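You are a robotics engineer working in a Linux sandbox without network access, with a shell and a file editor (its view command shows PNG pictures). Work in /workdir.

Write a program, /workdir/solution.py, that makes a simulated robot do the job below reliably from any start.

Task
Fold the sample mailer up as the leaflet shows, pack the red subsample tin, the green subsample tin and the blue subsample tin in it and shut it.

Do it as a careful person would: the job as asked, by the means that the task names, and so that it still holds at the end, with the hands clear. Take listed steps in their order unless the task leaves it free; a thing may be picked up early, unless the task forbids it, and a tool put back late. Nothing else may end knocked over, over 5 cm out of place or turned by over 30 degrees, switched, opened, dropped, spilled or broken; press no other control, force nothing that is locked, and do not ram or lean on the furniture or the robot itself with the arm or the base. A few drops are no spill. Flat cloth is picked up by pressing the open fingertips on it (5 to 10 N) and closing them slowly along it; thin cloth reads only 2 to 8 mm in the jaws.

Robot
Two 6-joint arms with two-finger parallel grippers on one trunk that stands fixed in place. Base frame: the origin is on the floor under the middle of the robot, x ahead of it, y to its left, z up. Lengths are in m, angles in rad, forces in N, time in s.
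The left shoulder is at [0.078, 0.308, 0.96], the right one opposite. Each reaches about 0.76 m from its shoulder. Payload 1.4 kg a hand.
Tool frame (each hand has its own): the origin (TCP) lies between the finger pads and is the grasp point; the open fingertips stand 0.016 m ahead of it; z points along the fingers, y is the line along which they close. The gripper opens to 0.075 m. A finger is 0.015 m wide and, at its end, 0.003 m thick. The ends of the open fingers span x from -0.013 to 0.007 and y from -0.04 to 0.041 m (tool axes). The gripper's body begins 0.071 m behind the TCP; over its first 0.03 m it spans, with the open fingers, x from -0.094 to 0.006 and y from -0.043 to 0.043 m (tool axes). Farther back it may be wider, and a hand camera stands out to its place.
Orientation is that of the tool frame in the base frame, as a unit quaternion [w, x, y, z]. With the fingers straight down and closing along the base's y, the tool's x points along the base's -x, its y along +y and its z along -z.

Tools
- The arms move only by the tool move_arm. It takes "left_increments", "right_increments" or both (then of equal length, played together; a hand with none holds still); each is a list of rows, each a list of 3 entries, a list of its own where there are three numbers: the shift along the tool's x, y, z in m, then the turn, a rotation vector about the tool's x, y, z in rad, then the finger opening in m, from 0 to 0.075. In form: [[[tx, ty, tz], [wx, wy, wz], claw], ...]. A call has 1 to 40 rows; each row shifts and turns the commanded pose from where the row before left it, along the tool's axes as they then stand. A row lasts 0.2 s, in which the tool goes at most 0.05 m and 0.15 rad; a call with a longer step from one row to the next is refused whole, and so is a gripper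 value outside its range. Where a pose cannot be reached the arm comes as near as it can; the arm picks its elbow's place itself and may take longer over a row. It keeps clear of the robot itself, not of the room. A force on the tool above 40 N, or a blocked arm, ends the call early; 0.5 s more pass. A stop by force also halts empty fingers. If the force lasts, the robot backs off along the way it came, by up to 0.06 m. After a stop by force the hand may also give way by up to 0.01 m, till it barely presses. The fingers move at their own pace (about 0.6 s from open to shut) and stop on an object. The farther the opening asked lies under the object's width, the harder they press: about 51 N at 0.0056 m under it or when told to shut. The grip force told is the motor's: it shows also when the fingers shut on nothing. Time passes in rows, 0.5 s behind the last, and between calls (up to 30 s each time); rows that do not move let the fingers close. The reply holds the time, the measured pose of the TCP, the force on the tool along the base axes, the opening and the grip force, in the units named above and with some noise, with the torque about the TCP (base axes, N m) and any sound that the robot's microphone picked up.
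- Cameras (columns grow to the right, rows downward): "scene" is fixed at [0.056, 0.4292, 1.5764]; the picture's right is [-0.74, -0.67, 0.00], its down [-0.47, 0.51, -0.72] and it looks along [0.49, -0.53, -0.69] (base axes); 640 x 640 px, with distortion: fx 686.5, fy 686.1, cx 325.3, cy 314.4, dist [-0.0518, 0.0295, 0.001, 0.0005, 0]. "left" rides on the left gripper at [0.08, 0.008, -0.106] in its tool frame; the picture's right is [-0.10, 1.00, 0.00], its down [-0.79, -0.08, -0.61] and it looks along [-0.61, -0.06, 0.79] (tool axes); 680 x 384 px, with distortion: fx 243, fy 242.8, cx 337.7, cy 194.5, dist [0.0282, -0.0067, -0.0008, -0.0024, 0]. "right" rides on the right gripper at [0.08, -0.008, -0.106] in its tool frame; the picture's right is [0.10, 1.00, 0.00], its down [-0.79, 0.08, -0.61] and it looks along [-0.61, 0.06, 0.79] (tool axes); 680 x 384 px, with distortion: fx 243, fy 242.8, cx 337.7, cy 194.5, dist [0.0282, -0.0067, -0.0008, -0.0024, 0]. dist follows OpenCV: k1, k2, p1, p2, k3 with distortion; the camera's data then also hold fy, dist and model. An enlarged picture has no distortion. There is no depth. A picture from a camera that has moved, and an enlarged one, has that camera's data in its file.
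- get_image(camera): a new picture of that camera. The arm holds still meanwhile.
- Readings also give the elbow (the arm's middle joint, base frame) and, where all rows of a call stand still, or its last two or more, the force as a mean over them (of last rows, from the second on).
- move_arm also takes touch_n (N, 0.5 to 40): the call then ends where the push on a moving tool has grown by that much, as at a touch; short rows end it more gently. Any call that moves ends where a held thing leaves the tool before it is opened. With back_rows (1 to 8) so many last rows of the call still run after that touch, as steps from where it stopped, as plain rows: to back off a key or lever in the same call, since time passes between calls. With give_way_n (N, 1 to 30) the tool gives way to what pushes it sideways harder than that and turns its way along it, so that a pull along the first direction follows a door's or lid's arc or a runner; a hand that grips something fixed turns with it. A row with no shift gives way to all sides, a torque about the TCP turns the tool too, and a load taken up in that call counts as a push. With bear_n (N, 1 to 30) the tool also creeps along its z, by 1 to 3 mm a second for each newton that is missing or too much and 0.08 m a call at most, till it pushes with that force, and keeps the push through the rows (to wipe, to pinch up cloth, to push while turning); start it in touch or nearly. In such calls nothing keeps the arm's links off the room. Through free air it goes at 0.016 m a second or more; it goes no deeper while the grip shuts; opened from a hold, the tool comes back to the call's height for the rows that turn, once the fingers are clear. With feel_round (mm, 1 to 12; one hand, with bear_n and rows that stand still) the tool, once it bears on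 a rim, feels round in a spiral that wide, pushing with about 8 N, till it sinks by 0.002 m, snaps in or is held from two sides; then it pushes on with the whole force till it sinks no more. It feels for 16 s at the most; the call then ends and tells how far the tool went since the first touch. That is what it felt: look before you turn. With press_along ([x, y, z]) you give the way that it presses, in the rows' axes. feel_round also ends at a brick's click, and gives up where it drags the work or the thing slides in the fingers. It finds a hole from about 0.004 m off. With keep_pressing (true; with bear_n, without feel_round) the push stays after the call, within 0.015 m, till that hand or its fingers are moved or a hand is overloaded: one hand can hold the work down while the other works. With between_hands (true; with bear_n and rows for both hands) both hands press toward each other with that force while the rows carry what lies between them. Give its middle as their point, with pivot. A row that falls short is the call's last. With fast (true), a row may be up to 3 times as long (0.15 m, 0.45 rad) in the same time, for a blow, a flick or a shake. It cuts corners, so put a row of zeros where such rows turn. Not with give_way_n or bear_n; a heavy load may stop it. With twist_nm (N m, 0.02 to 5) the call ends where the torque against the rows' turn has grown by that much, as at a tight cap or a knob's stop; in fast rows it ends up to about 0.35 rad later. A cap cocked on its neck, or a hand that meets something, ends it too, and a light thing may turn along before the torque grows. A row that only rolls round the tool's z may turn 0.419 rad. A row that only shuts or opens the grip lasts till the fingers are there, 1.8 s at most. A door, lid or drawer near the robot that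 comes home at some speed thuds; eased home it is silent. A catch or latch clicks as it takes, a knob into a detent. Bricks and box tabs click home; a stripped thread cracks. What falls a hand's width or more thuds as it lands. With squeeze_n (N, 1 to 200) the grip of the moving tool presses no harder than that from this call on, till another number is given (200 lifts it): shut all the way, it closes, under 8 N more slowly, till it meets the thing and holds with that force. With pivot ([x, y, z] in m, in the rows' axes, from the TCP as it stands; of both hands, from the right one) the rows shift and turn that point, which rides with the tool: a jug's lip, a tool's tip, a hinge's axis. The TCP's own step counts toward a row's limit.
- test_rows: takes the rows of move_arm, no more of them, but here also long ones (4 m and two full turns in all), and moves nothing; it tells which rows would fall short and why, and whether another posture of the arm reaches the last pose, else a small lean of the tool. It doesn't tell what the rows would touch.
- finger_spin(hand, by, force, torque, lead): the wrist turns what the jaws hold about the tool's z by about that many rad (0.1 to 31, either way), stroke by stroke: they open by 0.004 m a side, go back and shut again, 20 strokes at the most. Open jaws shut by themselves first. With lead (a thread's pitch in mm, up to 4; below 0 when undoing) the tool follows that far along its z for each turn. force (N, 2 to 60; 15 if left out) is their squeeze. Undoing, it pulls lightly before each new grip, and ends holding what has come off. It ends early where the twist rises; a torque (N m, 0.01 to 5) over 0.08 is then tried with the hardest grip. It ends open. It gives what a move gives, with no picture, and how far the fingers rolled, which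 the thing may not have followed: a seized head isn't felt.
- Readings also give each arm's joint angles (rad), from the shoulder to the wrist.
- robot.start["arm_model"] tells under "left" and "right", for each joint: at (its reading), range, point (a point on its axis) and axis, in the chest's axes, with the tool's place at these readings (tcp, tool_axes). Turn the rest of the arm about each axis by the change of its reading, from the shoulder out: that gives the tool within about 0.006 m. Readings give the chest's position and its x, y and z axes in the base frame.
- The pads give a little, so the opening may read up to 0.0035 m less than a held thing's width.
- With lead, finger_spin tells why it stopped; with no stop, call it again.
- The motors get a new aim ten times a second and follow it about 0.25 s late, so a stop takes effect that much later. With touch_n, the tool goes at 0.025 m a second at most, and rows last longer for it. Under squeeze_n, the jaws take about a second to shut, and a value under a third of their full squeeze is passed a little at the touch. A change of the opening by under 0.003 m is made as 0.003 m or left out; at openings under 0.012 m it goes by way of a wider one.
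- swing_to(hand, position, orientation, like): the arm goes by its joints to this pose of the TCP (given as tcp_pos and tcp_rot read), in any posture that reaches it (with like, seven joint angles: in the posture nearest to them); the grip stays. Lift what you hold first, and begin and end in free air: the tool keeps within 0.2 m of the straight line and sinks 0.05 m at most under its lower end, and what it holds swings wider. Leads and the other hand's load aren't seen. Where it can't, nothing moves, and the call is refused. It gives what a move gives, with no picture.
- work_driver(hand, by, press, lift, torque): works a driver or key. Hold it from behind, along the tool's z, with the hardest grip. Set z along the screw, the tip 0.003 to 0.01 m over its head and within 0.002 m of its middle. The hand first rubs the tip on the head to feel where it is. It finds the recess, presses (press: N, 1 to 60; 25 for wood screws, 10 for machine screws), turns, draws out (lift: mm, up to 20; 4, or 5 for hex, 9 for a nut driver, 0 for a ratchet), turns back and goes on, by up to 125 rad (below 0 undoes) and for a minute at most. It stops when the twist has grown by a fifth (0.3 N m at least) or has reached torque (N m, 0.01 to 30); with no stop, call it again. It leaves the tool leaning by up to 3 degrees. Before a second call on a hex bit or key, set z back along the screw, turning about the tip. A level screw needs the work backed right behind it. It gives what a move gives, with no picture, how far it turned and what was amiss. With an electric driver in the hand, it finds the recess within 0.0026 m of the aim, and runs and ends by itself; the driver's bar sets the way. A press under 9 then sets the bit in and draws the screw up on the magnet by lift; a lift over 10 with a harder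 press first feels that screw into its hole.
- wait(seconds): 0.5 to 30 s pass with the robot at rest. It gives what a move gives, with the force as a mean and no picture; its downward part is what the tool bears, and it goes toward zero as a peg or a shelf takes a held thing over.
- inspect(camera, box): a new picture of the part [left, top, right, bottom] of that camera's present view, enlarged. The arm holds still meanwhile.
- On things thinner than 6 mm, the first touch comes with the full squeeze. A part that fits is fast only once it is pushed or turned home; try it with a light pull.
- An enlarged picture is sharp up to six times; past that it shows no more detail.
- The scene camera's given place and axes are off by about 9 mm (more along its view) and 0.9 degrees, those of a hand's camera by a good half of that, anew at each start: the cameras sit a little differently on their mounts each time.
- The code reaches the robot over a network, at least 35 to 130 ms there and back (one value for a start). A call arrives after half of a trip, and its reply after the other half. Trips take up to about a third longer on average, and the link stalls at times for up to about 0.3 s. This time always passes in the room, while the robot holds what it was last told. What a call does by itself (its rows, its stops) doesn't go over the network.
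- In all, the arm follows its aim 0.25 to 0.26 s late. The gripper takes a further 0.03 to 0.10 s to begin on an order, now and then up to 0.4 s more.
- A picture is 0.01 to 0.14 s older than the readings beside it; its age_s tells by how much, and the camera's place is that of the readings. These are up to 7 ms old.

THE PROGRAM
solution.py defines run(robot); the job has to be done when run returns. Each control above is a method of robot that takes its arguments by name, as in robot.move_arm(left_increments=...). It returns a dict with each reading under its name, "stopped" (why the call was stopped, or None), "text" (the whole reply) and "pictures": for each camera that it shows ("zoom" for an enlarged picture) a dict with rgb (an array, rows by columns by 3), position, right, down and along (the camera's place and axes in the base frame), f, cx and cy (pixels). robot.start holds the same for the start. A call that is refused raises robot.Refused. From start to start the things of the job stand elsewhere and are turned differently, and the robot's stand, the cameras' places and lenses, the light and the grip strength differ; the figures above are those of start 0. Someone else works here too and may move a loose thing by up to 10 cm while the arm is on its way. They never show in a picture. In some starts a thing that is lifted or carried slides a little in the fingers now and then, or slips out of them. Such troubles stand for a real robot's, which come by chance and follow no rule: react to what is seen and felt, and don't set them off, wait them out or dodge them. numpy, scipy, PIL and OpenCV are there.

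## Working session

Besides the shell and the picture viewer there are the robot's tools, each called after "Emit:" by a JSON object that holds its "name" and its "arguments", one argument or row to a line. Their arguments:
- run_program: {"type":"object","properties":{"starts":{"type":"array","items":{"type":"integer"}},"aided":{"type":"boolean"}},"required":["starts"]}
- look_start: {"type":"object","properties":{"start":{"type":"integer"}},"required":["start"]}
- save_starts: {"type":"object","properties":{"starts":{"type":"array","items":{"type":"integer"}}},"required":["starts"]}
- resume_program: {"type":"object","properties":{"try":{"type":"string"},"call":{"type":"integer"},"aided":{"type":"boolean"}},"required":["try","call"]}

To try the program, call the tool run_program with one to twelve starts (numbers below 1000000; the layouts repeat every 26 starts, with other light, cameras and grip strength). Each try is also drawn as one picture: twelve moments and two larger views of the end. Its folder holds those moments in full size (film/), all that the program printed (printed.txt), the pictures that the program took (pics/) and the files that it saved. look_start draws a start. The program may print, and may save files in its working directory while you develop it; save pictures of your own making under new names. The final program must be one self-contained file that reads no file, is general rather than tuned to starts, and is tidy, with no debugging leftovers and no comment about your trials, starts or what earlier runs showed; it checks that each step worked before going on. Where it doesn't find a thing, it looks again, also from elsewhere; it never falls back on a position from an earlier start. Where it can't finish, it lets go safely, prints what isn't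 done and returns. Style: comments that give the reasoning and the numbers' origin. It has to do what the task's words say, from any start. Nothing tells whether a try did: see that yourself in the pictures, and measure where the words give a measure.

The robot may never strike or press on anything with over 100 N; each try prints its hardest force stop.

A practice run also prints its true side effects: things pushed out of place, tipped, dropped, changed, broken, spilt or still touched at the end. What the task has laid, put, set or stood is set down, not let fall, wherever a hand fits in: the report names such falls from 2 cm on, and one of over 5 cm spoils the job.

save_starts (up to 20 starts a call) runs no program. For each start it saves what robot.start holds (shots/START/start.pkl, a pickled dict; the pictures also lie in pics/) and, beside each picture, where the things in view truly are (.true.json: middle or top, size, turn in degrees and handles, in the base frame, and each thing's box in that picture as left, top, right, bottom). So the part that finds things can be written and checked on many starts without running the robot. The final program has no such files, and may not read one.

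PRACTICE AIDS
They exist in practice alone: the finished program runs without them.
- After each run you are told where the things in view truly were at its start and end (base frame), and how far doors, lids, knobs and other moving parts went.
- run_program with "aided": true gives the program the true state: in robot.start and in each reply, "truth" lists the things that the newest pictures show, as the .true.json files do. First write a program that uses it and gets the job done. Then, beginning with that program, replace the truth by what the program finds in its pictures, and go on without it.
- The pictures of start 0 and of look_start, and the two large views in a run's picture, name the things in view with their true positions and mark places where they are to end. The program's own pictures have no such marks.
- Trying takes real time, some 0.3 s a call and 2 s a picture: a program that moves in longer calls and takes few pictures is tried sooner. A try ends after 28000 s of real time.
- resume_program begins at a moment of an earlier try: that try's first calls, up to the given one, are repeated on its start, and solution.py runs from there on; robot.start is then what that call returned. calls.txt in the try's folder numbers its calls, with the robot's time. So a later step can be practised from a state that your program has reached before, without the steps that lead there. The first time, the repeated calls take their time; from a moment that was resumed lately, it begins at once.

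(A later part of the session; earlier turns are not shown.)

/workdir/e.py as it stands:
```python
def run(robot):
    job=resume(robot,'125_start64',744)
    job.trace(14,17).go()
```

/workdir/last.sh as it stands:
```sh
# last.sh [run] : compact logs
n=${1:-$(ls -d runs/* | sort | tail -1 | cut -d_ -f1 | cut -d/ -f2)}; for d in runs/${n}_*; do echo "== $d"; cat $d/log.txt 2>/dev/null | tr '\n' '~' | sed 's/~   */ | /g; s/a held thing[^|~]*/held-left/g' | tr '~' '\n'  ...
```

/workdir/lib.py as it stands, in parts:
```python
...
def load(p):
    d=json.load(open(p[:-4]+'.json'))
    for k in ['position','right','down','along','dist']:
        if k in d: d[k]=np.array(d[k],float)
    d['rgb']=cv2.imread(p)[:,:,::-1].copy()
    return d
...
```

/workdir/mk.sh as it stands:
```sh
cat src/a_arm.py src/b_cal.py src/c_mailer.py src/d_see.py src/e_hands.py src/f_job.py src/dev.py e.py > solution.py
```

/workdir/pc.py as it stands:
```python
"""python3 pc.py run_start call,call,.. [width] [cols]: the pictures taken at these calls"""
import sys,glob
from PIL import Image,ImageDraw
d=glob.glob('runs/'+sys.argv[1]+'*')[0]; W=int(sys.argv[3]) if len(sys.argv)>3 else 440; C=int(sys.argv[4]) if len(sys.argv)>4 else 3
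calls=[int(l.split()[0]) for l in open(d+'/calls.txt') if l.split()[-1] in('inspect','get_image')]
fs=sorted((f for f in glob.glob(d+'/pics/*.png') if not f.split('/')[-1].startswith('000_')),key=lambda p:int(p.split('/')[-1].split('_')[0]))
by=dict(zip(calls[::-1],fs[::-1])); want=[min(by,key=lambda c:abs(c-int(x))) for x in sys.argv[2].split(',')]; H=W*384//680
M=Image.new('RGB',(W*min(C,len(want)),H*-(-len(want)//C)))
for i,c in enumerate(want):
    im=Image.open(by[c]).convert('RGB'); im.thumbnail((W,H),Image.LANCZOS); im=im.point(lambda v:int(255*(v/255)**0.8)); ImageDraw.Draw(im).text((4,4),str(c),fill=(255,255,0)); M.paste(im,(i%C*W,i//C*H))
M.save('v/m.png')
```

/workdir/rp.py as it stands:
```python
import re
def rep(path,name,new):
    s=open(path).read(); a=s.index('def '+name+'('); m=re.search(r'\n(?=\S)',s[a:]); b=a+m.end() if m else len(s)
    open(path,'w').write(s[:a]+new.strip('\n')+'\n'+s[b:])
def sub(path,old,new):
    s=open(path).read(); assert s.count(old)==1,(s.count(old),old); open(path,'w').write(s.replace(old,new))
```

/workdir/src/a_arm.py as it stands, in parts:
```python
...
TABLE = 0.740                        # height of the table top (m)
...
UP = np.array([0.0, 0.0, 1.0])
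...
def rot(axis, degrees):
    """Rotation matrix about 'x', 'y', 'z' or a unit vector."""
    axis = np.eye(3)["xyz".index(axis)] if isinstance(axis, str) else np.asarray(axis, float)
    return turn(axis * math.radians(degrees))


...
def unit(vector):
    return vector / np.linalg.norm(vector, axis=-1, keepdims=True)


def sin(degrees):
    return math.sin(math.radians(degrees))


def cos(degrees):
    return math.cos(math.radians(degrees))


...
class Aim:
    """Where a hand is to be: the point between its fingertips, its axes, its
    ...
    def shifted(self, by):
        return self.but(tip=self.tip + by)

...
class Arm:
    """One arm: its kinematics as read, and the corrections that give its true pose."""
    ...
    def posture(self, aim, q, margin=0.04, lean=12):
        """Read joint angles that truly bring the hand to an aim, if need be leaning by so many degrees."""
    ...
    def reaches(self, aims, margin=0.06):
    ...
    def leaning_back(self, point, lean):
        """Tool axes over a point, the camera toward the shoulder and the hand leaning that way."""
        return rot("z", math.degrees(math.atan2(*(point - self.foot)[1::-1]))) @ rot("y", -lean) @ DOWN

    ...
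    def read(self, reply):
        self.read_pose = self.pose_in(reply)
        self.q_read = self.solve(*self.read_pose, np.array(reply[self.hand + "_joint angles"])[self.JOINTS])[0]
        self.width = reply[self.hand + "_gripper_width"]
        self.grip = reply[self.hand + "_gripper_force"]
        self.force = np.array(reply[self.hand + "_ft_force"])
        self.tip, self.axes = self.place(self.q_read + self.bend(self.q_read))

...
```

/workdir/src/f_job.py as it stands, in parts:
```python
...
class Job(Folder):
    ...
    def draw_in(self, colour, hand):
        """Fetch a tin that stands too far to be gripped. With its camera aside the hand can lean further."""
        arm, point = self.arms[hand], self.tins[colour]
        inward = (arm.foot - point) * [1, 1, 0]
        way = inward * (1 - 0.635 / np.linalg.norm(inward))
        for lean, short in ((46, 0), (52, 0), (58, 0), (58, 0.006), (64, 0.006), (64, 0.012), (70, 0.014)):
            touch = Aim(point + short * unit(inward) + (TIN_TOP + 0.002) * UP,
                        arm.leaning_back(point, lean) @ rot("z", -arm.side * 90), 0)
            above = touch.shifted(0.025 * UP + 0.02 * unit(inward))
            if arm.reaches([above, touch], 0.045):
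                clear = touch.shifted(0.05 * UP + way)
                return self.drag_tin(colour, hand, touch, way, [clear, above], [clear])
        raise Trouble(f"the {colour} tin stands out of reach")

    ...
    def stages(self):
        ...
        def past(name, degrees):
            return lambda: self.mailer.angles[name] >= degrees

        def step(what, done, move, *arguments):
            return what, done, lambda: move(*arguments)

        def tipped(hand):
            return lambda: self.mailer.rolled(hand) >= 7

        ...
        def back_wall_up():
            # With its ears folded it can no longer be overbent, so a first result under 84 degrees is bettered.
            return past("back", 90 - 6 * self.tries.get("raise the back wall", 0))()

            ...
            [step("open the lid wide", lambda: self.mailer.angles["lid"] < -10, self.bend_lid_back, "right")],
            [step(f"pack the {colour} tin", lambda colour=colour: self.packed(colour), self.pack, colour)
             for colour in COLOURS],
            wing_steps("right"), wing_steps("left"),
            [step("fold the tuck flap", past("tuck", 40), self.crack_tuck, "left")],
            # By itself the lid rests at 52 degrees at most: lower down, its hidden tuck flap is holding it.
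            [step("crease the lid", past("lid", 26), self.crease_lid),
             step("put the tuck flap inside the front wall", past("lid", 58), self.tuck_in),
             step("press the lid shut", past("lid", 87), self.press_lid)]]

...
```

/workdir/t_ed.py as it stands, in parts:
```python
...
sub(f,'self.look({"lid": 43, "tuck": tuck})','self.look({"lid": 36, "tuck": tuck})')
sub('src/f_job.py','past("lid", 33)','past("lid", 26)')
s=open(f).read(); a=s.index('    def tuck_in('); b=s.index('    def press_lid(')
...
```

```bash
cd /workdir && sh last.sh; cat runs/125_start59/log.txt | head -60 | cut -c1-160
```

```text
== runs/127_start64
744 put the tuck flap inside the front wall
#14 Ltuck_ r[3 3 4] l[-4 -6 -5] M0,-8,-0 tf=124 l=68
#15 Ltuck_ r[-3 6 1] l[-2 -4 -3] M0,-9,-0 tf=88 l=91
#16 Ltuck_ l[ 0 -7 -7] r[ 0 -2 -1] M0,-9,-0 
#17 Ltrave l[ 1 -2 -1] r[-1 -7 -3] M0,-9,-0  | 777 M6,-14,-0 l=91 tf=85  ag0.77 
DONE
MB 136 calls 777 pics 14 time 1277 real 41
0 find the mailer and the tins
   cal [-7. -1.] 0.4 12 / 12 miss 1.0
   tins(6) r[ 0.62 -0.02] g[0.65 0.1 ] b[ 0.37 -0.48]
   edge 0.278 near 0 blank [ 0.42 -0.24] -79
35 put the red tin aside
   grip 0.56 tin-2 tip6,-2 w40.7
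   tins(4) r[ 2 -2]
57 put the green tin aside
  STOP 64 row 1 (left hand): force at 40 N (the reading
  TROUBLE 64 stopped in row 1 (left hand): the force on th put_aside/pick_tin/pick_tin/_settled/settle/send
   70 M205,26,17    
   tins(5) r[ 0 -2] g[-4  0] b[0 0]
75 put the green tin aside
  TROUBLE 79 the green tin is not where it was 0.0722 0.02 put_aside/pick_tin/pick_tin
   85 M204,26,17    
   tins(5) r[-1  1] g[0 1] b[0 0]
90 put the green tin aside
   no green 94 0.42
  TROUBLE 94 the green tin is not where it was 0.072 0.02 put_aside/pick_tin/pick_tin
   100 M204,25,17    
   tins(5) r[0 1] g[-1  1] b[0 0]
105 put the green tin aside
  STOP 111 row 1 (left hand): force at 40 N (the reading
  TROUBLE 111 stopped in row 1 (left hand): the force on th put_aside/pick_tin/pick_tin/_settled/settle/send
   117 M204,26,17    
   tins(5) r[1 1] g[-13   4] b[0 0]
122 put the green tin aside
   no green 126 0.25
  TROUBLE 126 the green tin is not where it was 0.072 0.02 put_aside/pick_tin/pick_tin
  STOP 127 row 2 (left hand): force at 40 N (the reading
   132 M205,26,17    
   tins(5) r[0 0] g[1 0] b[ 0 -2]
137 put the green tin aside
   no green 141 0.41
  TROUBLE 141 the green tin is not where it was 0.0718 0.02 put_aside/pick_tin/pick_tin
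  STOP 142 row 1 (left hand): force at 40 N (the reading
   147 M205,26,17    
   no red 150 0.49
   tins(6) r[ 1 -1] g[ 0 -1] b[0 0]
153 put the green tin aside
   grip 0.28 tin8 tip-2,3 w40.7
   tins(4) g[ 1 -5]
174 slide the blank within reach
   181 M22,-11,5    
   188 M3,-3,1    
188 calibrate the arms
   cal [-8. -0.] 0.3 16 / 16 miss 1.8
   tins(5) r[-2  0] g[-2 -1] b[-1  2]
225 crease the left side flap
   237 M1,-3,1 liw=11   
237 crease the right side flap
   249 M3,-3,1 riw=11   
249 crease the front wall
   261 M3,-5,1 fw=6   
261 crease the back wall
   297 M5,-2,3 fw=8 bw=30   
297 raise the front wall
   314 M9,4,8 fw=48   
314 raise the back wall
   321 M8,5,8    
```

```bash
cd /workdir && python3 - <<'E'
from rp import sub
sub('src/f_job.py','''step("press the lid shut", past("lid", 87), self.press_lid)]]''','''step("press the lid shut", lambda: tried("press the lid shut") and past("lid", 87)(), self.press_lid)]]''')
sub('src/f_job.py','''        def tipped(hand):''','''        def tried(what):
            return self.tries.get(what, 0)

        def tipped(hand):''')
sub('src/f_job.py','''90 - 6 * self.tries.get("raise the back wall", 0))()''','''90 - 6 * tried("raise the back wall"))()''')
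E
python3 pc.py 125_start59 61,79,94,109,126,157 660 3; python3 - <<'E'
import pickle,numpy as np
np.set_printoptions(precision=3,suppress=True,linewidth=150)
M=pickle.load(open('/workdir/runs/125_start59/moves.pkl','rb'))
for m in M:
    if 57<m['call']<165 and m['h']=='left' and ('pick_tin' in m['by']):
        print(m['call'],m['by'],np.round(m['tip']*1000),np.round(m['F']),m.get('q',''),np.round(m['err']*1000) if 'err' in m else '')
E
```

```text
58 ['pick_tin', 'travel'] [11. -2.  6.] [-10.   4.   3.] [ 0.333  1.32   0.45   0.758  1.564 -0.028] [ -2.  -9.  10. -49.   4.  -3.]
60 ['pick_tin', 'settle'] [-20.   6. -14.] [11. -4. -2.]  
62 ['pick_tin', 'pick_tin'] [ -6.   0. -13.] [4. 0. 4.] [ 0.333  1.382  0.45   0.703  1.561 -0.027] [ 2. 19.  3.  3. -1. -1.]
76 ['pick_tin', 'travel'] [13. -3. 12.] [-8.  4.  0.] [ 0.336  1.319  0.45   0.764  1.564 -0.028] [ -1.  -1. -24. -35.   7.   1.]
78 ['pick_tin', 'settle'] [-8.  3. -3.] [ 0.  0. -3.]  
91 ['pick_tin', 'travel'] [11. -2.  8.] [-10.   4.   1.] [ 0.335  1.319  0.45   0.764  1.564 -0.028] [ -1. -10.   5. -44.   8.   3.]
93 ['pick_tin', 'settle'] [-18.   7. -18.] [ 9. -3. -2.]  
106 ['pick_tin', 'travel'] [10. -1.  6.] [-11.   4.   1.] [ 0.334  1.307  0.473  0.754  1.564 -0.028] [ -2. -10.  12. -48.   4.   0.]
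108 ['pick_tin', 'settle'] [-0. -0.  2.] [-6.  2. -2.]  
110 ['pick_tin', 'pick_tin'] [-4.  1. -9.] [-19.   7.   5.] [ 0.328  1.389  0.45   0.654  1.562 -0.029] [  0.  -9.  50. -29.  -3.  -6.]
123 ['pick_tin', 'travel'] [9. 0. 5.] [-12.   4.   0.] [ 0.333  1.319  0.45   0.764  1.564 -0.028] [ -5. -38.  74. -81.   2.  -1.]
125 ['pick_tin', 'settle'] [-11.   4. -13.] [-16.   6.   0.]  
138 ['pick_tin', 'travel'] [13. -1. 12.] [-4.  2.  3.] [ 0.333  1.32   0.45   0.758  1.564 -0.028] [ -2.  11. -48. -17.  13.  -9.]
140 ['pick_tin', 'settle'] [-4.  2.  5.] [-25.   9.  -5.]  
154 ['pick_tin', 'travel'] [4. 1. 7.] [-8.  3.  2.] [ 0.334  1.172  0.77   0.522  1.565 -0.028] [ -3. -10.  -3.  -4.  -2.  -7.]
156 ['pick_tin', 'settle'] [-5.  1. -8.] [12. -3. -2.]  
158 ['pick_tin', 'pick_tin'] [1. 1. 1.] [1. 0. 2.] [ 0.337  1.231  0.783  0.451  1.566 -0.024] [ -0.   5. -17.  14.   7.   8.]
160 ['pick_tin', 'settle'] [-2.  0. -7.] [12. -4. -3.]  
161 ['pick_tin', 'pick_tin'] [-3. -1. -2.] [-12.   5.   3.] [ 0.337  1.241  0.79   0.432  1.563 -0.025] [ 1. -2. 14. -5. -5. -3.]
163 ['pick_tin', 'settle'] [ 2. -1.  2.] [ 9. -2. -2.]  
```

View /workdir/v/m.png

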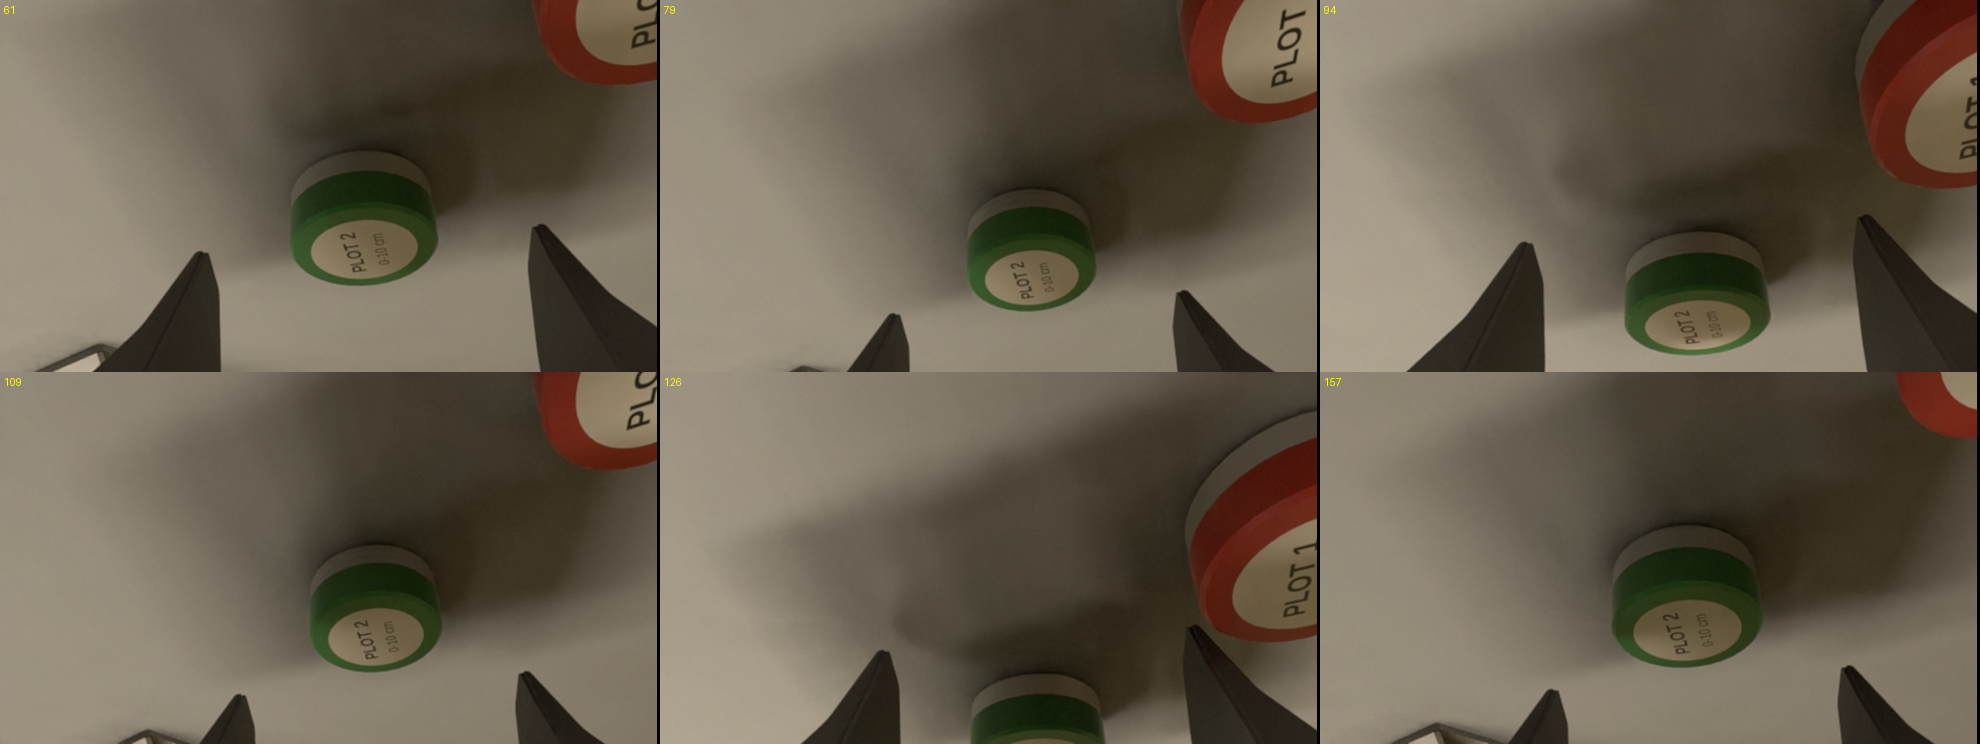

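```bash
cd /workdir && grep -n "reaches(" src/*.py; cat > /tmp/t.py <<'E'
import pickle
exec(''.join(open(f'/workdir/src/{n}.py').read() for n in ('a_arm','b_cal','c_mailer')))
st=pickle.load(open('/workdir/shots/0/start.pkl','rb')); A=Arm(st,'left')
for d in np.arange(0.52,0.70,0.02):
    p=A.foot*[1,1,0]+[d*cos(-10),d*sin(-10),TABLE]; row=[]
    for lean in range(6,47,4):
        ax=A.leaning_back(p,lean); g=Aim(np.r_[p[:2],TABLE+0.01]+0.003*ax[:,2],ax,0.07)
        if A.reaches([g.shifted(0.04*UP),g]): row.append(f'{lean}:{min(A.posture(x,A.q)[2] for x in (g,g.shifted(0.04*UP))):.2f}')
    print(f'{d:.2f}',*row)
for d in np.arange(0.66,0.78,0.01):
    p=A.foot*[1,1,0]+[d*cos(-10),d*sin(-10),TABLE]; row=[]; inw=unit((A.foot-p)*[1,1,0])
    for lean,short in ((46, 0), (52, 0), (58, 0), (58, 0.006), (64, 0.006), (64, 0.012), (70, 0.014)):
        t=Aim(p+short*inw+0.021*UP,A.leaning_back(p,lean)@rot('z',90),0); ab=t.shifted(0.025*UP+0.02*inw)
        if A.reaches([ab,t],0.045): row.append(f'{lean},{short*1000:.0f}:{A.posture(t,A.posture(ab,A.q))[2]:.2f}')
    print(f'{d:.2f}',*row)
E
python3 /tmp/t.py
```

```text
src/a_arm.py:188:    def reaches(self, aims, margin=0.06):
src/e_hands.py:192:                    and self.arms[hand].reaches([lifted[0], *aims[::5], lifted[1]], 0.1))
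src/f_job.py:168:            if arm.reaches([grip.shifted(0.04 * UP), grip]):
src/f_job.py:193:            if arm.reaches([above, touch], 0.045):
0.52 10:0.61 14:0.88 18:1.07 22:1.23 26:1.37 30:1.49 34:1.60 38:1.70 42:1.80 46:1.88
0.54 14:0.57 18:0.86 22:1.06 26:1.22 30:1.35 34:1.48 38:1.59 42:1.69 46:1.78
0.56 18:0.53 22:0.84 26:1.04 30:1.20 34:1.34 38:1.46 42:1.56 46:1.66
0.58 22:0.48 26:0.81 30:1.02 34:1.18 38:1.32 42:1.43 46:1.54
0.60 26:0.45 30:0.79 34:0.99 38:1.16 42:1.29 46:1.41
0.62 34:0.75 38:0.96 42:1.13 46:1.26
0.64 38:0.70 42:0.93 46:1.09
0.66 42:0.64 46:0.87
0.68 46:0.55
0.66 46,0:1.19 52,0:1.32 58,0:1.41 58,6:1.45 64,6:1.51 64,12:1.55 70,14:1.59
0.67 46,0:1.10 52,0:1.24 58,0:1.34 58,6:1.38 64,6:1.44 64,12:1.48 70,14:1.52
0.68 46,0:1.01 52,0:1.16 58,0:1.27 58,6:1.31 64,6:1.38 64,12:1.42 70,14:1.46
0.69 46,0:0.90 52,0:1.07 58,0:1.18 58,6:1.23 64,6:1.30 64,12:1.35 70,14:1.39
0.70 46,0:0.77 52,0:0.97 58,0:1.10 58,6:1.15 64,6:1.23 64,12:1.27 70,14:1.32
0.71 46,0:0.59 52,0:0.85 58,0:1.00 58,6:1.06 64,6:1.14 64,12:1.19 70,14:1.25
0.72 52,0:0.71 58,0:0.89 58,6:0.96 64,6:1.05 64,12:1.11 70,14:1.17
0.73 52,0:0.50 58,0:0.76 58,6:0.84 64,6:0.95 64,12:1.01 70,14:1.08
0.74 58,0:0.58 58,6:0.70 64,6:0.83 64,12:0.91 70,14:0.99
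0.75 58,6:0.48 64,6:0.69 64,12:0.78 70,14:0.88
0.76 64,6:0.46 64,12:0.61 70,14:0.74
0.77 70,14:0.56
```

```bash
cd /workdir && python3 - <<'E'
from rp import sub
sub('src/a_arm.py','''    def reaches(self, aims, margin=0.06):
        q = self.q
        try:
            for aim in aims:
                q = self.posture(aim, q, margin, lean=0.5)
        except OutOfReach:
            return False
        return True
''','''    def reaches(self, aims, margin=0.06, elbow=0.0):
        """Whether the hand gets to all aims with the elbow bent by so much. Under 0.8 rad it steers badly."""
        q = self.q
        for aim in aims:
            try:
                q = self.posture(aim, q, margin, lean=0.5)
            except OutOfReach:
                return False
            if q[2] < elbow:
                return False
        return True
''')
sub('src/f_job.py','''if arm.reaches([grip.shifted(0.04 * UP), grip]):''','''if arm.reaches([grip.shifted(0.04 * UP), grip], elbow=0.8):''')
sub('src/f_job.py','''        for lean, short in ((46, 0), (52, 0), (58, 0), (58, 0.006), (64, 0.006), (64, 0.012), (70, 0.014)):
''','''        stretches = ((46, 0), (52, 0), (58, 0), (58, 0.006), (64, 0.006), (64, 0.012), (70, 0.014))
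        for elbow, (lean, short) in [(0.75, each) for each in stretches] + [(0, stretches[-1])]:
''')
sub('src/f_job.py','''if arm.reaches([above, touch], 0.045):''','''if arm.reaches([above, touch], 0.045, elbow):''')
E
echo 'def run(robot):
    begin(robot).go()' > e.py; sh mk.sh; python3 mock.py all | cut -c1-100 | tail -28; sed -n 215,345p src/e_hands.py
```

```text
    crack_back>press_down/travel:l lean 2
    crack_back>crack_back/press_down:l lean 1
4 ok calls 462 time 1003 rows 3221 pics 96
5 ok calls 457 time 1001 rows 3228 pics 98
6 ok calls 462 time 1008 rows 3247 pics 96
7 ok calls 457 time 1007 rows 3256 pics 98
8 ok calls 471 time 1029 rows 3326 pics 100
9 ok calls 466 time 1036 rows 3375 pics 102
10 ok calls 461 time 1016 rows 3290 pics 100
11 ok calls 442 time 970 rows 3116 pics 96
    crack_back>press_down/travel:l lean 1
12 ok calls 457 time 1007 rows 3259 pics 102
13 ok calls 462 time 1011 rows 3261 pics 100
    raise_back>raise_back:r lean 5
14 ok calls 446 time 978 rows 3145 pics 94
15 ok calls 437 time 960 rows 3081 pics 94
16 ok calls 482 time 1068 rows 3487 pics 104
17 ok calls 468 time 1019 rows 3283 pics 98
    crack_back>press_down/travel:l lean 1
18 ok calls 477 time 1045 rows 3386 pics 102
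19 ok calls 472 time 1032 rows 3338 pics 100
20 ok calls 472 time 1043 rows 3394 pics 104
21 ok calls 462 time 1000 rows 3206 pics 96
22 ok calls 452 time 983 rows 3154 pics 96
    raise_back>raise_back:r lean 2
23 ok calls 462 time 1001 rows 3213 pics 96
24 ok calls 446 time 988 rows 3197 pics 98
25 ok calls 452 time 987 rows 3170 pics 96

    def pry(self, hand, heel, way, spin, span, top, late_force):
        """Stand a flat flap's edge off the table, so that a finger fits under it.

        One finger pins the card beside the crease, the other bears on the flap's cut
        edge, and the hand tips back over the first.
        """
        mailer = self.mailer
        way, upright = mailer.axes @ [*way, 0.0], mailer.hand(spin)
        toe, wide = np.sign(upright[:, 1] @ way), span + 8

        def aim(lean, force=0, z=2.8, span=span, opening=wide):
            axes = rot(np.cross(way, UP), lean) @ upright
            tip = mailer.at(*heel, z + 2.5 * max(0, sin(lean))) + toe * span / 2000 * axes[:, 1]
            return Aim(tip, axes, opening / 1000, -force * UP)

        level = -2.3    # the outer finger stands on the table, a card's thickness lower
        self.rig.travel({hand: aim(level, z=50, span=wide)})
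        self.rig.move({hand: aim(level, z=12, span=wide)})
        self.rig.settle(hand)
        self.rig.move({hand: [aim(level, span=wide), aim(level, 14, span=wide)]}, step=0.005)
        self.rig.move({hand: aim(level, 14, opening=0)}, hold=5, squeeze_n=12)
        self.rig.move({hand: [aim(20, 16, span=span - 4, opening=0),
                              aim(top, late_force, span=span - 4, opening=0)]}, swing=0.05)
        self.rig.move({hand: aim(top, late_force, span=span - 4)}, hold=3, squeeze_n=200)
        self.rig.move({hand: [aim(top, z=3, span=wide), aim(top / 2, z=30, span=wide), aim(0, z=60, span=wide)]})

    def pry_side(self, hand):
        side = self.arms[hand].side
        self.pry(hand, (side * 157, -24), (side, 0), 0, 58, 38, 11)
        self.look({f"{hand} inner": 12})

    def pry_front(self):
        self.pry("right", (35, -42), (0, -1), 90, 67, 22, 18)
        self.look({"front": 7})

    def crack_back(self):
        """Pin the back wall and lift the base by its front wall, which leaves the back wall at 30 degrees."""
        mailer = self.mailer
        self.press_down(-45, 85, -22, 0, 0.03, 20)
        across, back = mailer.axes[:, 0], mailer.axes[:, 1]
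        axes, hinge = mailer.hand(90, 8, -25), mailer.at(0, 51.5, 1.4)

        def lift(angle, front, effort=1):
            tilted, tilt = mailer.folded({"front": front}), rot(across, -angle)
            tilted.frames["base"] = tilt @ mailer.axes, hinge + tilt @ (mailer.at(0, 0, 1.4) - hinge)
            edge = tilted.on("front", 65, -109.3)
            inward = unit(mailer.at(65, 51.5, 0) - edge)
            push = np.interp(angle, (25, 60), (2.5, 0.8)) * inward + np.interp(angle, (10, 30), (2.2, 1.2)) * np.cross(across, inward)
            return fork(tilted, axes, 19, effort * push, 65, 0.04)

        front = mailer.angles["front"]
        under = lift(0, front, 0)
        before = under.shifted(-0.012 * back)
        self.rig.travel({"right": before.shifted(0.05 * UP)})
        self.rig.move({"right": before.shifted(0.006 * UP)})
        self.rig.settle("right")
        self.rig.move({"right": [before, under]}, step=0.004)
        path = [under.but(push=2 * back), lift(0, max(front + 5, 15)), lift(3, max(front + 6, 22))]
        self.rig.follow("right", path + [lift(angle, 22) for angle in (10, 20, 30, 40, 50, 60, 73)], most=2.5, within=0.005, step=0.008)
        self.robot.wait(seconds=2)
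        out = lift(30, front, 0)
        self.rig.move({"right": [lift(72, 20, 0), lift(50, 15, 0), out, out.shifted(-0.025 * back),
                                 out.shifted(0.05 * UP - 0.025 * back)]}, step=0.02)
        self.stand_back("right")
        # Bent like this, the blank would lie as well on its lid: the left hand puts the base down.
        self.press_down(-40, 25, -27, 0, 0.036, 22)
        self.look({"back": 26, "front": 10})

    # -- front and back wall

    def raise_front(self):
        """Hook a finger under the front wall and swing it to 104 degrees; it comes to rest at 50."""
        mailer = self.mailer
        self.press_down(-40, 25, -27, 0, 0.036, 22)
        back, first, opening = mailer.axes[:, 1], mailer.angles["front"], 0.026

        def swing(angle, effort=1):
            bent = mailer.folded({"front": angle})
            room = bent.on("front", 40, -109.3)[0] - 0.235      # between the hand's camera and the robot's shelf
            axes = mailer.hand(90, np.interp(angle, (40, 90), (12, 28)), -np.interp(room, (0.04, 0.085), (20, 40)))
            push = effort * bent.frame("front")[0] @ [0, np.interp(angle, (20, 50), (1.5, 0)),
                                                      np.interp(angle, (first, first + 10, first + 40), (1.5, 3.5, 3.2))]
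            at_edge = fork(bent, axes, np.interp(angle, (10, 50), (8, 10)), push, 40, opening)
            on_face = Aim(bent.on("front", 40, -99.5, -1.4) + jaw_line(axes, back) * opening / 2, axes, opening, push)
            return at_edge.toward(on_face, np.interp(angle, (40, 55), (0, 1)))

        under = swing(first, 0)
        before = under.shifted(-0.014 * back)
        self.rig.travel({"right": before.shifted(0.07 * UP)})
        self.rig.move({"right": before.shifted(0.006 * UP)})
        self.rig.settle("right")
        self.rig.move({"right": [before, under, under.but(push=1.5 * back)]}, step=0.004)
        if self.rig.crank("right", swing, first, 50) > 40:
            self.rig.crank("right", swing, 50, 104, lead=16)
            self.rig.move({"right": [swing(angle, 0) for angle in (90, 70, 55)]}, step=0.015)
        out = swing(40, 0)
        self.rig.move({"right": [out, out.shifted(-0.015 * back), out.shifted(0.04 * UP - 0.015 * back)]}, step=0.015)
        self.look({"front": 50})

    def raise_back(self):
        """Swing the back wall over by the lid's right wing and press it flat, so that it rests upright."""
        self.press_down(-30, -2, -18, -11, 0.0, 20)
        mailer = self.look()
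        across, back = mailer.axes[:, 0], mailer.axes[:, 1]
        angles = (30, 42, 54, 66, 78, 89, 110, 150)

        def by_wing(angle, opening=0.0, moment=0.17, down=None):
            # The wing is pinched 126 mm from the crease. Past upright the hand also keeps the mailer down.
            sweep = np.interp(angle, angles, (-5, 3, 10, 20, 32, 35, 35, 35))
            wing = np.interp(angle, angles, (28, 26, 22, 15, 5, -3, -6, -22))
            bent = mailer.folded({"back": angle, "right wing": wing})
            push = (bent.normal("back") * moment / 0.126 if down is None else
                    -down * UP - back * (moment / 0.126 + down * cos(angle)) / sin(angle))
            axes = rot(across, angle - 90) @ rot(UP, -wing) @ mailer.hand(90, 90 - sweep)
            return Aim(bent.on("right wing", 94, 177.5), axes, opening, push)

        first = mailer.angles["back"]
        pinch = by_wing(first, 0.046, 0)
        round_it = pinch.shifted(-np.interp(first, (30, 70), (0.013, 0)) * mailer.normal("back"))
        self.rig.travel({"right": round_it.shifted(0.05 * across + 0.06 * UP)})
        self.rig.move({"right": round_it.shifted(0.05 * across)})
        self.rig.settle("right")
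        self.rig.move({"right": round_it}, step=0.01)
        self.rig.move({"right": pinch.but(opening=0.02)})
        self.rig.move({"right": pinch.but(opening=0)}, squeeze_n=10, hold=4)
        self.rig.follow("right", [by_wing(angle) for angle in angles[1:6] if angle > first + 4], step=0.012, most=2)
        self.rig.move({"right": by_wing(89)}, squeeze_n=200, hold=3, leaning=True)
        self.rig.move({"right": by_wing(89, down=10)}, leaning=True)
        self.lift_holder(*(Aim(mailer.at(*place), mailer.hand(-90, *lean), 0) for place, lean in (
            ((-40, -12, 70), (-18, -11)), ((-200, -40, 90), (-18, -5)), ((-215, 40, 110), (-15, 8)))), step=0.03)
```

Emit:
{"name": "run_program", "arguments": {
  "starts": [31,34,37,40,41,44,45,47,48,49],
  "aided": true
}}

```text
start 31: the program ran to its end; ended at 1314 s after 771 calls; force stops 0; side effects: none; picture: runs/128_start31/film.png
truly, at the start (base frame, m): sample mailer middle [0.412, -0.148, 0.741], turned -98.0 degrees; subsample tin middle [0.417, 0.148, 0.749], turned -19.0 degrees; sample mailer inside top [0.416, -0.148, 0.743], turned -98.0 degrees; subsample tin middle [0.615, 0.015, 0.749], turned 25.0 degrees; subsample tin middle [0.436, -0.438, 0.749], turned 172.0 degrees; sample mailer right front ear middle [0.318, -0.248, 0.741], turned to -0.0 degrees (shut 90.0, open 0.0); sample mailer right outer wall middle [0.395, -0.269, 0.741], turned to -0.0 degrees (shut 90.0, open 0.0); sample mailer right wall top middle [0.391, -0.301, 0.741], turned to -0.0 degrees (shut 90.0, open 0.0); sample mailer right inner wall middle [0.386, -0.332, 0.741], turned to -0.0 degrees (shut 90.0, open 0.0); sample mailer front wall middle [0.332, -0.137, 0.741], turned to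 0.0 degrees (shut 90.0, open 0.0); sample mailer right back ear middle [0.475, -0.27, 0.741], turned to 0.0 degrees (shut 90.0, open 0.0); sample mailer left front ear middle [0.349, -0.026, 0.741], turned to -0.0 degrees (shut 90.0, open 0.0); sample mailer back wall middle [0.492, -0.159, 0.741], turned to -0.0 degrees (shut 90.0, open 0.0); sample mailer left inner wall middle [0.437, 0.037, 0.741], turned to -0.0 degrees (shut 90.0, open 0.0); sample mailer left wall top middle [0.433, 0.006, 0.741], turned to -0.0 degrees (shut 90.0, open 0.0); sample mailer right lid wing middle [0.556, -0.271, 0.741], turned to 0.0 degrees (shut 90.0, open 0.0)
truly, at the end (base frame, m): sample mailer middle [0.414, -0.034, 0.741], turned -96.0 degrees; subsample tin middle [0.414, -0.033, 0.752], turned -92.0 degrees; sample mailer inside top [0.418, -0.035, 0.743], turned -96.0 degrees; subsample tin middle [0.418, 0.018, 0.752], turned -44.0 degrees; subsample tin middle [0.407, -0.081, 0.752], turned -84.0 degrees; sample mailer left wall top middle [0.423, 0.055, 0.8], turned to 75.9 degrees (shut 90.0, open 0.0); sample mailer right wall top middle [0.405, -0.124, 0.8], turned to 79.7 degrees (shut 90.0, open 0.0); sample mailer left front ear middle [0.394, 0.058, 0.769], turned to 89.5 degrees (shut 90.0, open 0.0); sample mailer left outer wall middle [0.424, 0.059, 0.771], turned to 89.7 degrees (shut 90.0, open 0.0); sample mailer right outer wall middle [0.405, -0.127, 0.771], turned to 89.6 degrees (shut 90.0, open 0.0); sample mailer right front ear middle [0.376, -0.121, 0.769], turned to 89.4 degrees (shut 90.0, open 0.0); sample mailer left inner wall middle [0.423, 0.052, 0.773], turned to 103.2 degrees (shut 90.0, open 0.0); sample mailer right inner wall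 middle [0.406, -0.12, 0.773], turned to 99.5 degrees (shut 90.0, open 0.0); sample mailer left lid wing middle [0.423, 0.046, 0.776], turned to 94.5 degrees (shut 90.0, open 0.0); sample mailer right lid wing middle [0.407, -0.114, 0.776], turned to 94.7 degrees (shut 90.0, open 0.0); sample mailer lid middle [0.415, -0.034, 0.797], turned to 91.5 degrees (shut 90.0, open 0.0)
truly, parts that move: sample mailer right front ear turns from 90 (shut) to 0 (open) degrees: -0 at the start, -0 to 139.4 on the way, 89.4 at the end; sample mailer right outer wall turns from 90 (shut) to 0 (open) degrees: -0 at the start, -0.2 to 90.4 on the way, 89.6 at the end; sample mailer right wall top turns from 90 (shut) to 0 (open) degrees: -0 at the start, -0.8 to 81 on the way, 79.7 at the end; sample mailer right inner wall turns from 90 (shut) to 0 (open) degrees: -0 at the start, -0 to 111.4 on the way, 99.5 at the end; sample mailer front wall turns from 90 (shut) to 0 (open) degrees: 0 at the start, 0 to 103.8 on the way, 89.3 at the end; sample mailer right back ear turns from 90 (shut) to 0 (open) degrees: 0 at the start, -71.6 to 136.4 on the way, 89.4 at the end; sample mailer left front ear turns from 90 (shut) to 0 (open) degrees: -0 at the start, -0 to 139.8 on the way, 89.5 at the end; sample mailer back wall turns from 90 (shut) to 0 (open) degrees: -0 at the start, -0.1 to 160.5 on the way, 91.2 at the end

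start 34: the program ran to its end; ended at 1388 s after 821 calls; force stops 0; side effects: none; picture: runs/128_start34/film.png
truly, at the start (base frame, m): sample mailer middle [0.482, -0.108, 0.741], turned -122.0 degrees; subsample tin middle [0.461, 0.19, 0.749], turned -142.0 degrees; sample mailer inside top [0.485, -0.11, 0.743], turned -122.0 degrees; subsample tin middle [0.533, 0.153, 0.749], turned 112.0 degrees; subsample tin middle [0.44, -0.338, 0.749], turned 103.0 degrees; sample mailer right front ear middle [0.355, -0.162, 0.741], turned to -0.0 degrees (shut 90.0, open 0.0); sample mailer right wall top middle [0.399, -0.24, 0.741], turned to -0.0 degrees (shut 90.0, open 0.0); sample mailer right outer wall middle [0.417, -0.212, 0.741], turned to -0.0 degrees (shut 90.0, open 0.0); sample mailer right inner wall middle [0.383, -0.266, 0.741], turned to -0.0 degrees (shut 90.0, open 0.0); sample mailer front wall middle [0.414, -0.066, 0.741], turned to 0.0 degrees (shut 90.0, open 0.0); sample mailer right back ear middle [0.489, -0.246, 0.741], turned to 0.0 degrees (shut 90.0, open 0.0); sample mailer back wall middle [0.55, -0.151, 0.741], turned to -0.0 degrees (shut 90.0, open 0.0); sample mailer right lid wing middle [0.562, -0.281, 0.741], turned to 0.0 degrees (shut 90.0, open 0.0); sample mailer left front ear middle [0.474, 0.029, 0.741], turned to -0.0 degrees (shut 90.0, open 0.0); sample mailer lid middle [0.617, -0.193, 0.741], turned to -0.0 degrees (shut 90.0, open 0.0); sample mailer left outer wall middle [0.547, -0.005, 0.741], turned to -0.0 degrees (shut 90.0, open 0.0)
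truly, at the end (base frame, m): sample mailer middle [0.423, -0.033, 0.741], turned -97.0 degrees; subsample tin middle [0.422, -0.031, 0.752], turned 147.0 degrees; sample mailer inside top [0.427, -0.034, 0.743], turned -97.0 degrees; subsample tin middle [0.423, 0.016, 0.752], turned 42.0 degrees; subsample tin middle [0.417, -0.077, 0.752], turned -170.0 degrees; sample mailer right wall top middle [0.412, -0.123, 0.8], turned to 83.1 degrees (shut 90.0, open 0.0); sample mailer left wall top middle [0.433, 0.056, 0.8], turned to 80.5 degrees (shut 90.0, open 0.0); sample mailer right outer wall middle [0.412, -0.126, 0.771], turned to 89.6 degrees (shut 90.0, open 0.0); sample mailer right front ear middle [0.383, -0.119, 0.769], turned to 89.4 degrees (shut 90.0, open 0.0); sample mailer right inner wall middle [0.413, -0.119, 0.772], turned to 96.1 degrees (shut 90.0, open 0.0); sample mailer left front ear middle [0.404, 0.06, 0.769], turned to 89.4 degrees (shut 90.0, open 0.0); sample mailer right lid wing middle [0.415, -0.112, 0.776], turned to 96.5 degrees (shut 90.0, open 0.0); sample mailer left outer wall middle [0.433, 0.06, 0.771], turned to 89.6 degrees (shut 90.0, open 0.0); sample mailer left inner wall middle [0.433, 0.053, 0.772], turned to 98.7 degrees (shut 90.0, open 0.0); sample mailer left lid wing middle [0.433, 0.046, 0.776], turned to 95.7 degrees (shut 90.0, open 0.0); sample mailer lid middle [0.423, -0.033, 0.797], turned to 91.4 degrees (shut 90.0, open 0.0)
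truly, parts that move: sample mailer right front ear turns from 90 (shut) to 0 (open) degrees: -0 at the start, -0 to 139 on the way, 89.4 at the end; sample mailer right wall top turns from 90 (shut) to 0 (open) degrees: -0 at the start, -1 to 86 on the way, 83.1 at the end; sample mailer right outer wall turns from 90 (shut) to 0 (open) degrees: -0 at the start, -0.1 to 90.4 on the way, 89.6 at the end; sample mailer right inner wall turns from 90 (shut) to 0 (open) degrees: -0 at the start, -0 to 111.1 on the way, 96.1 at the end; sample mailer front wall turns from 90 (shut) to 0 (open) degrees: 0 at the start, 0 to 102.5 on the way, 89.2 at the end; sample mailer right back ear turns from 90 (shut) to 0 (open) degrees: 0 at the start, -70.8 to 138 on the way, 89.5 at the end; sample mailer back wall turns from 90 (shut) to 0 (open) degrees: -0 at the start, -0.1 to 160.2 on the way, 91.2 at the end; sample mailer right lid wing turns from 90 (shut) to 0 (open) degrees: 0 at the start, -19.3 to 164.6 on the way, 96.5 at the end

start 37: the program ran to its end; ended at 1348 s after 813 calls; force stops 0; side effects: none; picture: runs/128_start37/film.png
truly, at the start (base frame, m): sample mailer middle [0.445, -0.053, 0.741], turned -104.0 degrees; subsample tin middle [0.421, 0.299, 0.749], turned 26.0 degrees; sample mailer inside top [0.448, -0.054, 0.743], turned -104.0 degrees; subsample tin middle [0.592, 0.284, 0.749], turned -141.0 degrees; subsample tin middle [0.525, -0.369, 0.749], turned 44.0 degrees; sample mailer right front ear middle [0.341, -0.144, 0.741], turned to -0.0 degrees (shut 90.0, open 0.0); sample mailer front wall middle [0.367, -0.035, 0.741], turned to 0.0 degrees (shut 90.0, open 0.0); sample mailer right outer wall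 middle [0.416, -0.173, 0.741], turned to -0.0 degrees (shut 90.0, open 0.0); sample mailer right wall top middle [0.408, -0.204, 0.741], turned to -0.0 degrees (shut 90.0, open 0.0); sample mailer right inner wall middle [0.401, -0.235, 0.741], turned to -0.0 degrees (shut 90.0, open 0.0); sample mailer right back ear middle [0.495, -0.181, 0.741], turned to 0.0 degrees (shut 90.0, open 0.0); sample mailer left front ear middle [0.394, 0.074, 0.741], turned to -0.0 degrees (shut 90.0, open 0.0); sample mailer back wall middle [0.523, -0.072, 0.741], turned to -0.0 degrees (shut 90.0, open 0.0); sample mailer left wall top middle [0.481, 0.097, 0.741], turned to -0.0 degrees (shut 90.0, open 0.0); sample mailer left outer wall middle [0.473, 0.066, 0.741], turned to -0.0 degrees (shut 90.0, open 0.0); sample mailer left inner wall middle [0.488, 0.128, 0.741], turned to -0.0 degrees (shut 90.0, open 0.0)
truly, at the end (base frame, m): sample mailer middle [0.418, -0.031, 0.741], turned -96.0 degrees; subsample tin middle [0.421, -0.028, 0.752], turned -69.0 degrees; sample mailer inside top [0.422, -0.032, 0.743], turned -96.0 degrees; subsample tin middle [0.425, 0.019, 0.752], turned 126.0 degrees; subsample tin middle [0.414, -0.075, 0.752], turned 137.0 degrees; sample mailer right wall top middle [0.409, -0.121, 0.8], turned to 76.4 degrees (shut 90.0, open 0.0); sample mailer left wall top middle [0.427, 0.058, 0.799], turned to 90.6 degrees (shut 90.0, open 0.0); sample mailer right front ear middle [0.38, -0.118, 0.769], turned to 89.5 degrees (shut 90.0, open 0.0); sample mailer right outer wall middle [0.409, -0.124, 0.771], turned to 89.7 degrees (shut 90.0, open 0.0); sample mailer left front ear middle [0.398, 0.061, 0.769], turned to 89.4 degrees (shut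 90.0, open 0.0); sample mailer right inner wall middle [0.41, -0.117, 0.773], turned to 102.6 degrees (shut 90.0, open 0.0); sample mailer right lid wing middle [0.411, -0.111, 0.776], turned to 95.6 degrees (shut 90.0, open 0.0); sample mailer left outer wall middle [0.428, 0.062, 0.771], turned to 89.5 degrees (shut 90.0, open 0.0); sample mailer left inner wall middle [0.427, 0.055, 0.771], turned to 88.7 degrees (shut 90.0, open 0.0); sample mailer left lid wing middle [0.427, 0.048, 0.776], turned to 96.1 degrees (shut 90.0, open 0.0); sample mailer lid middle [0.419, -0.031, 0.797], turned to 91.5 degrees (shut 90.0, open 0.0)
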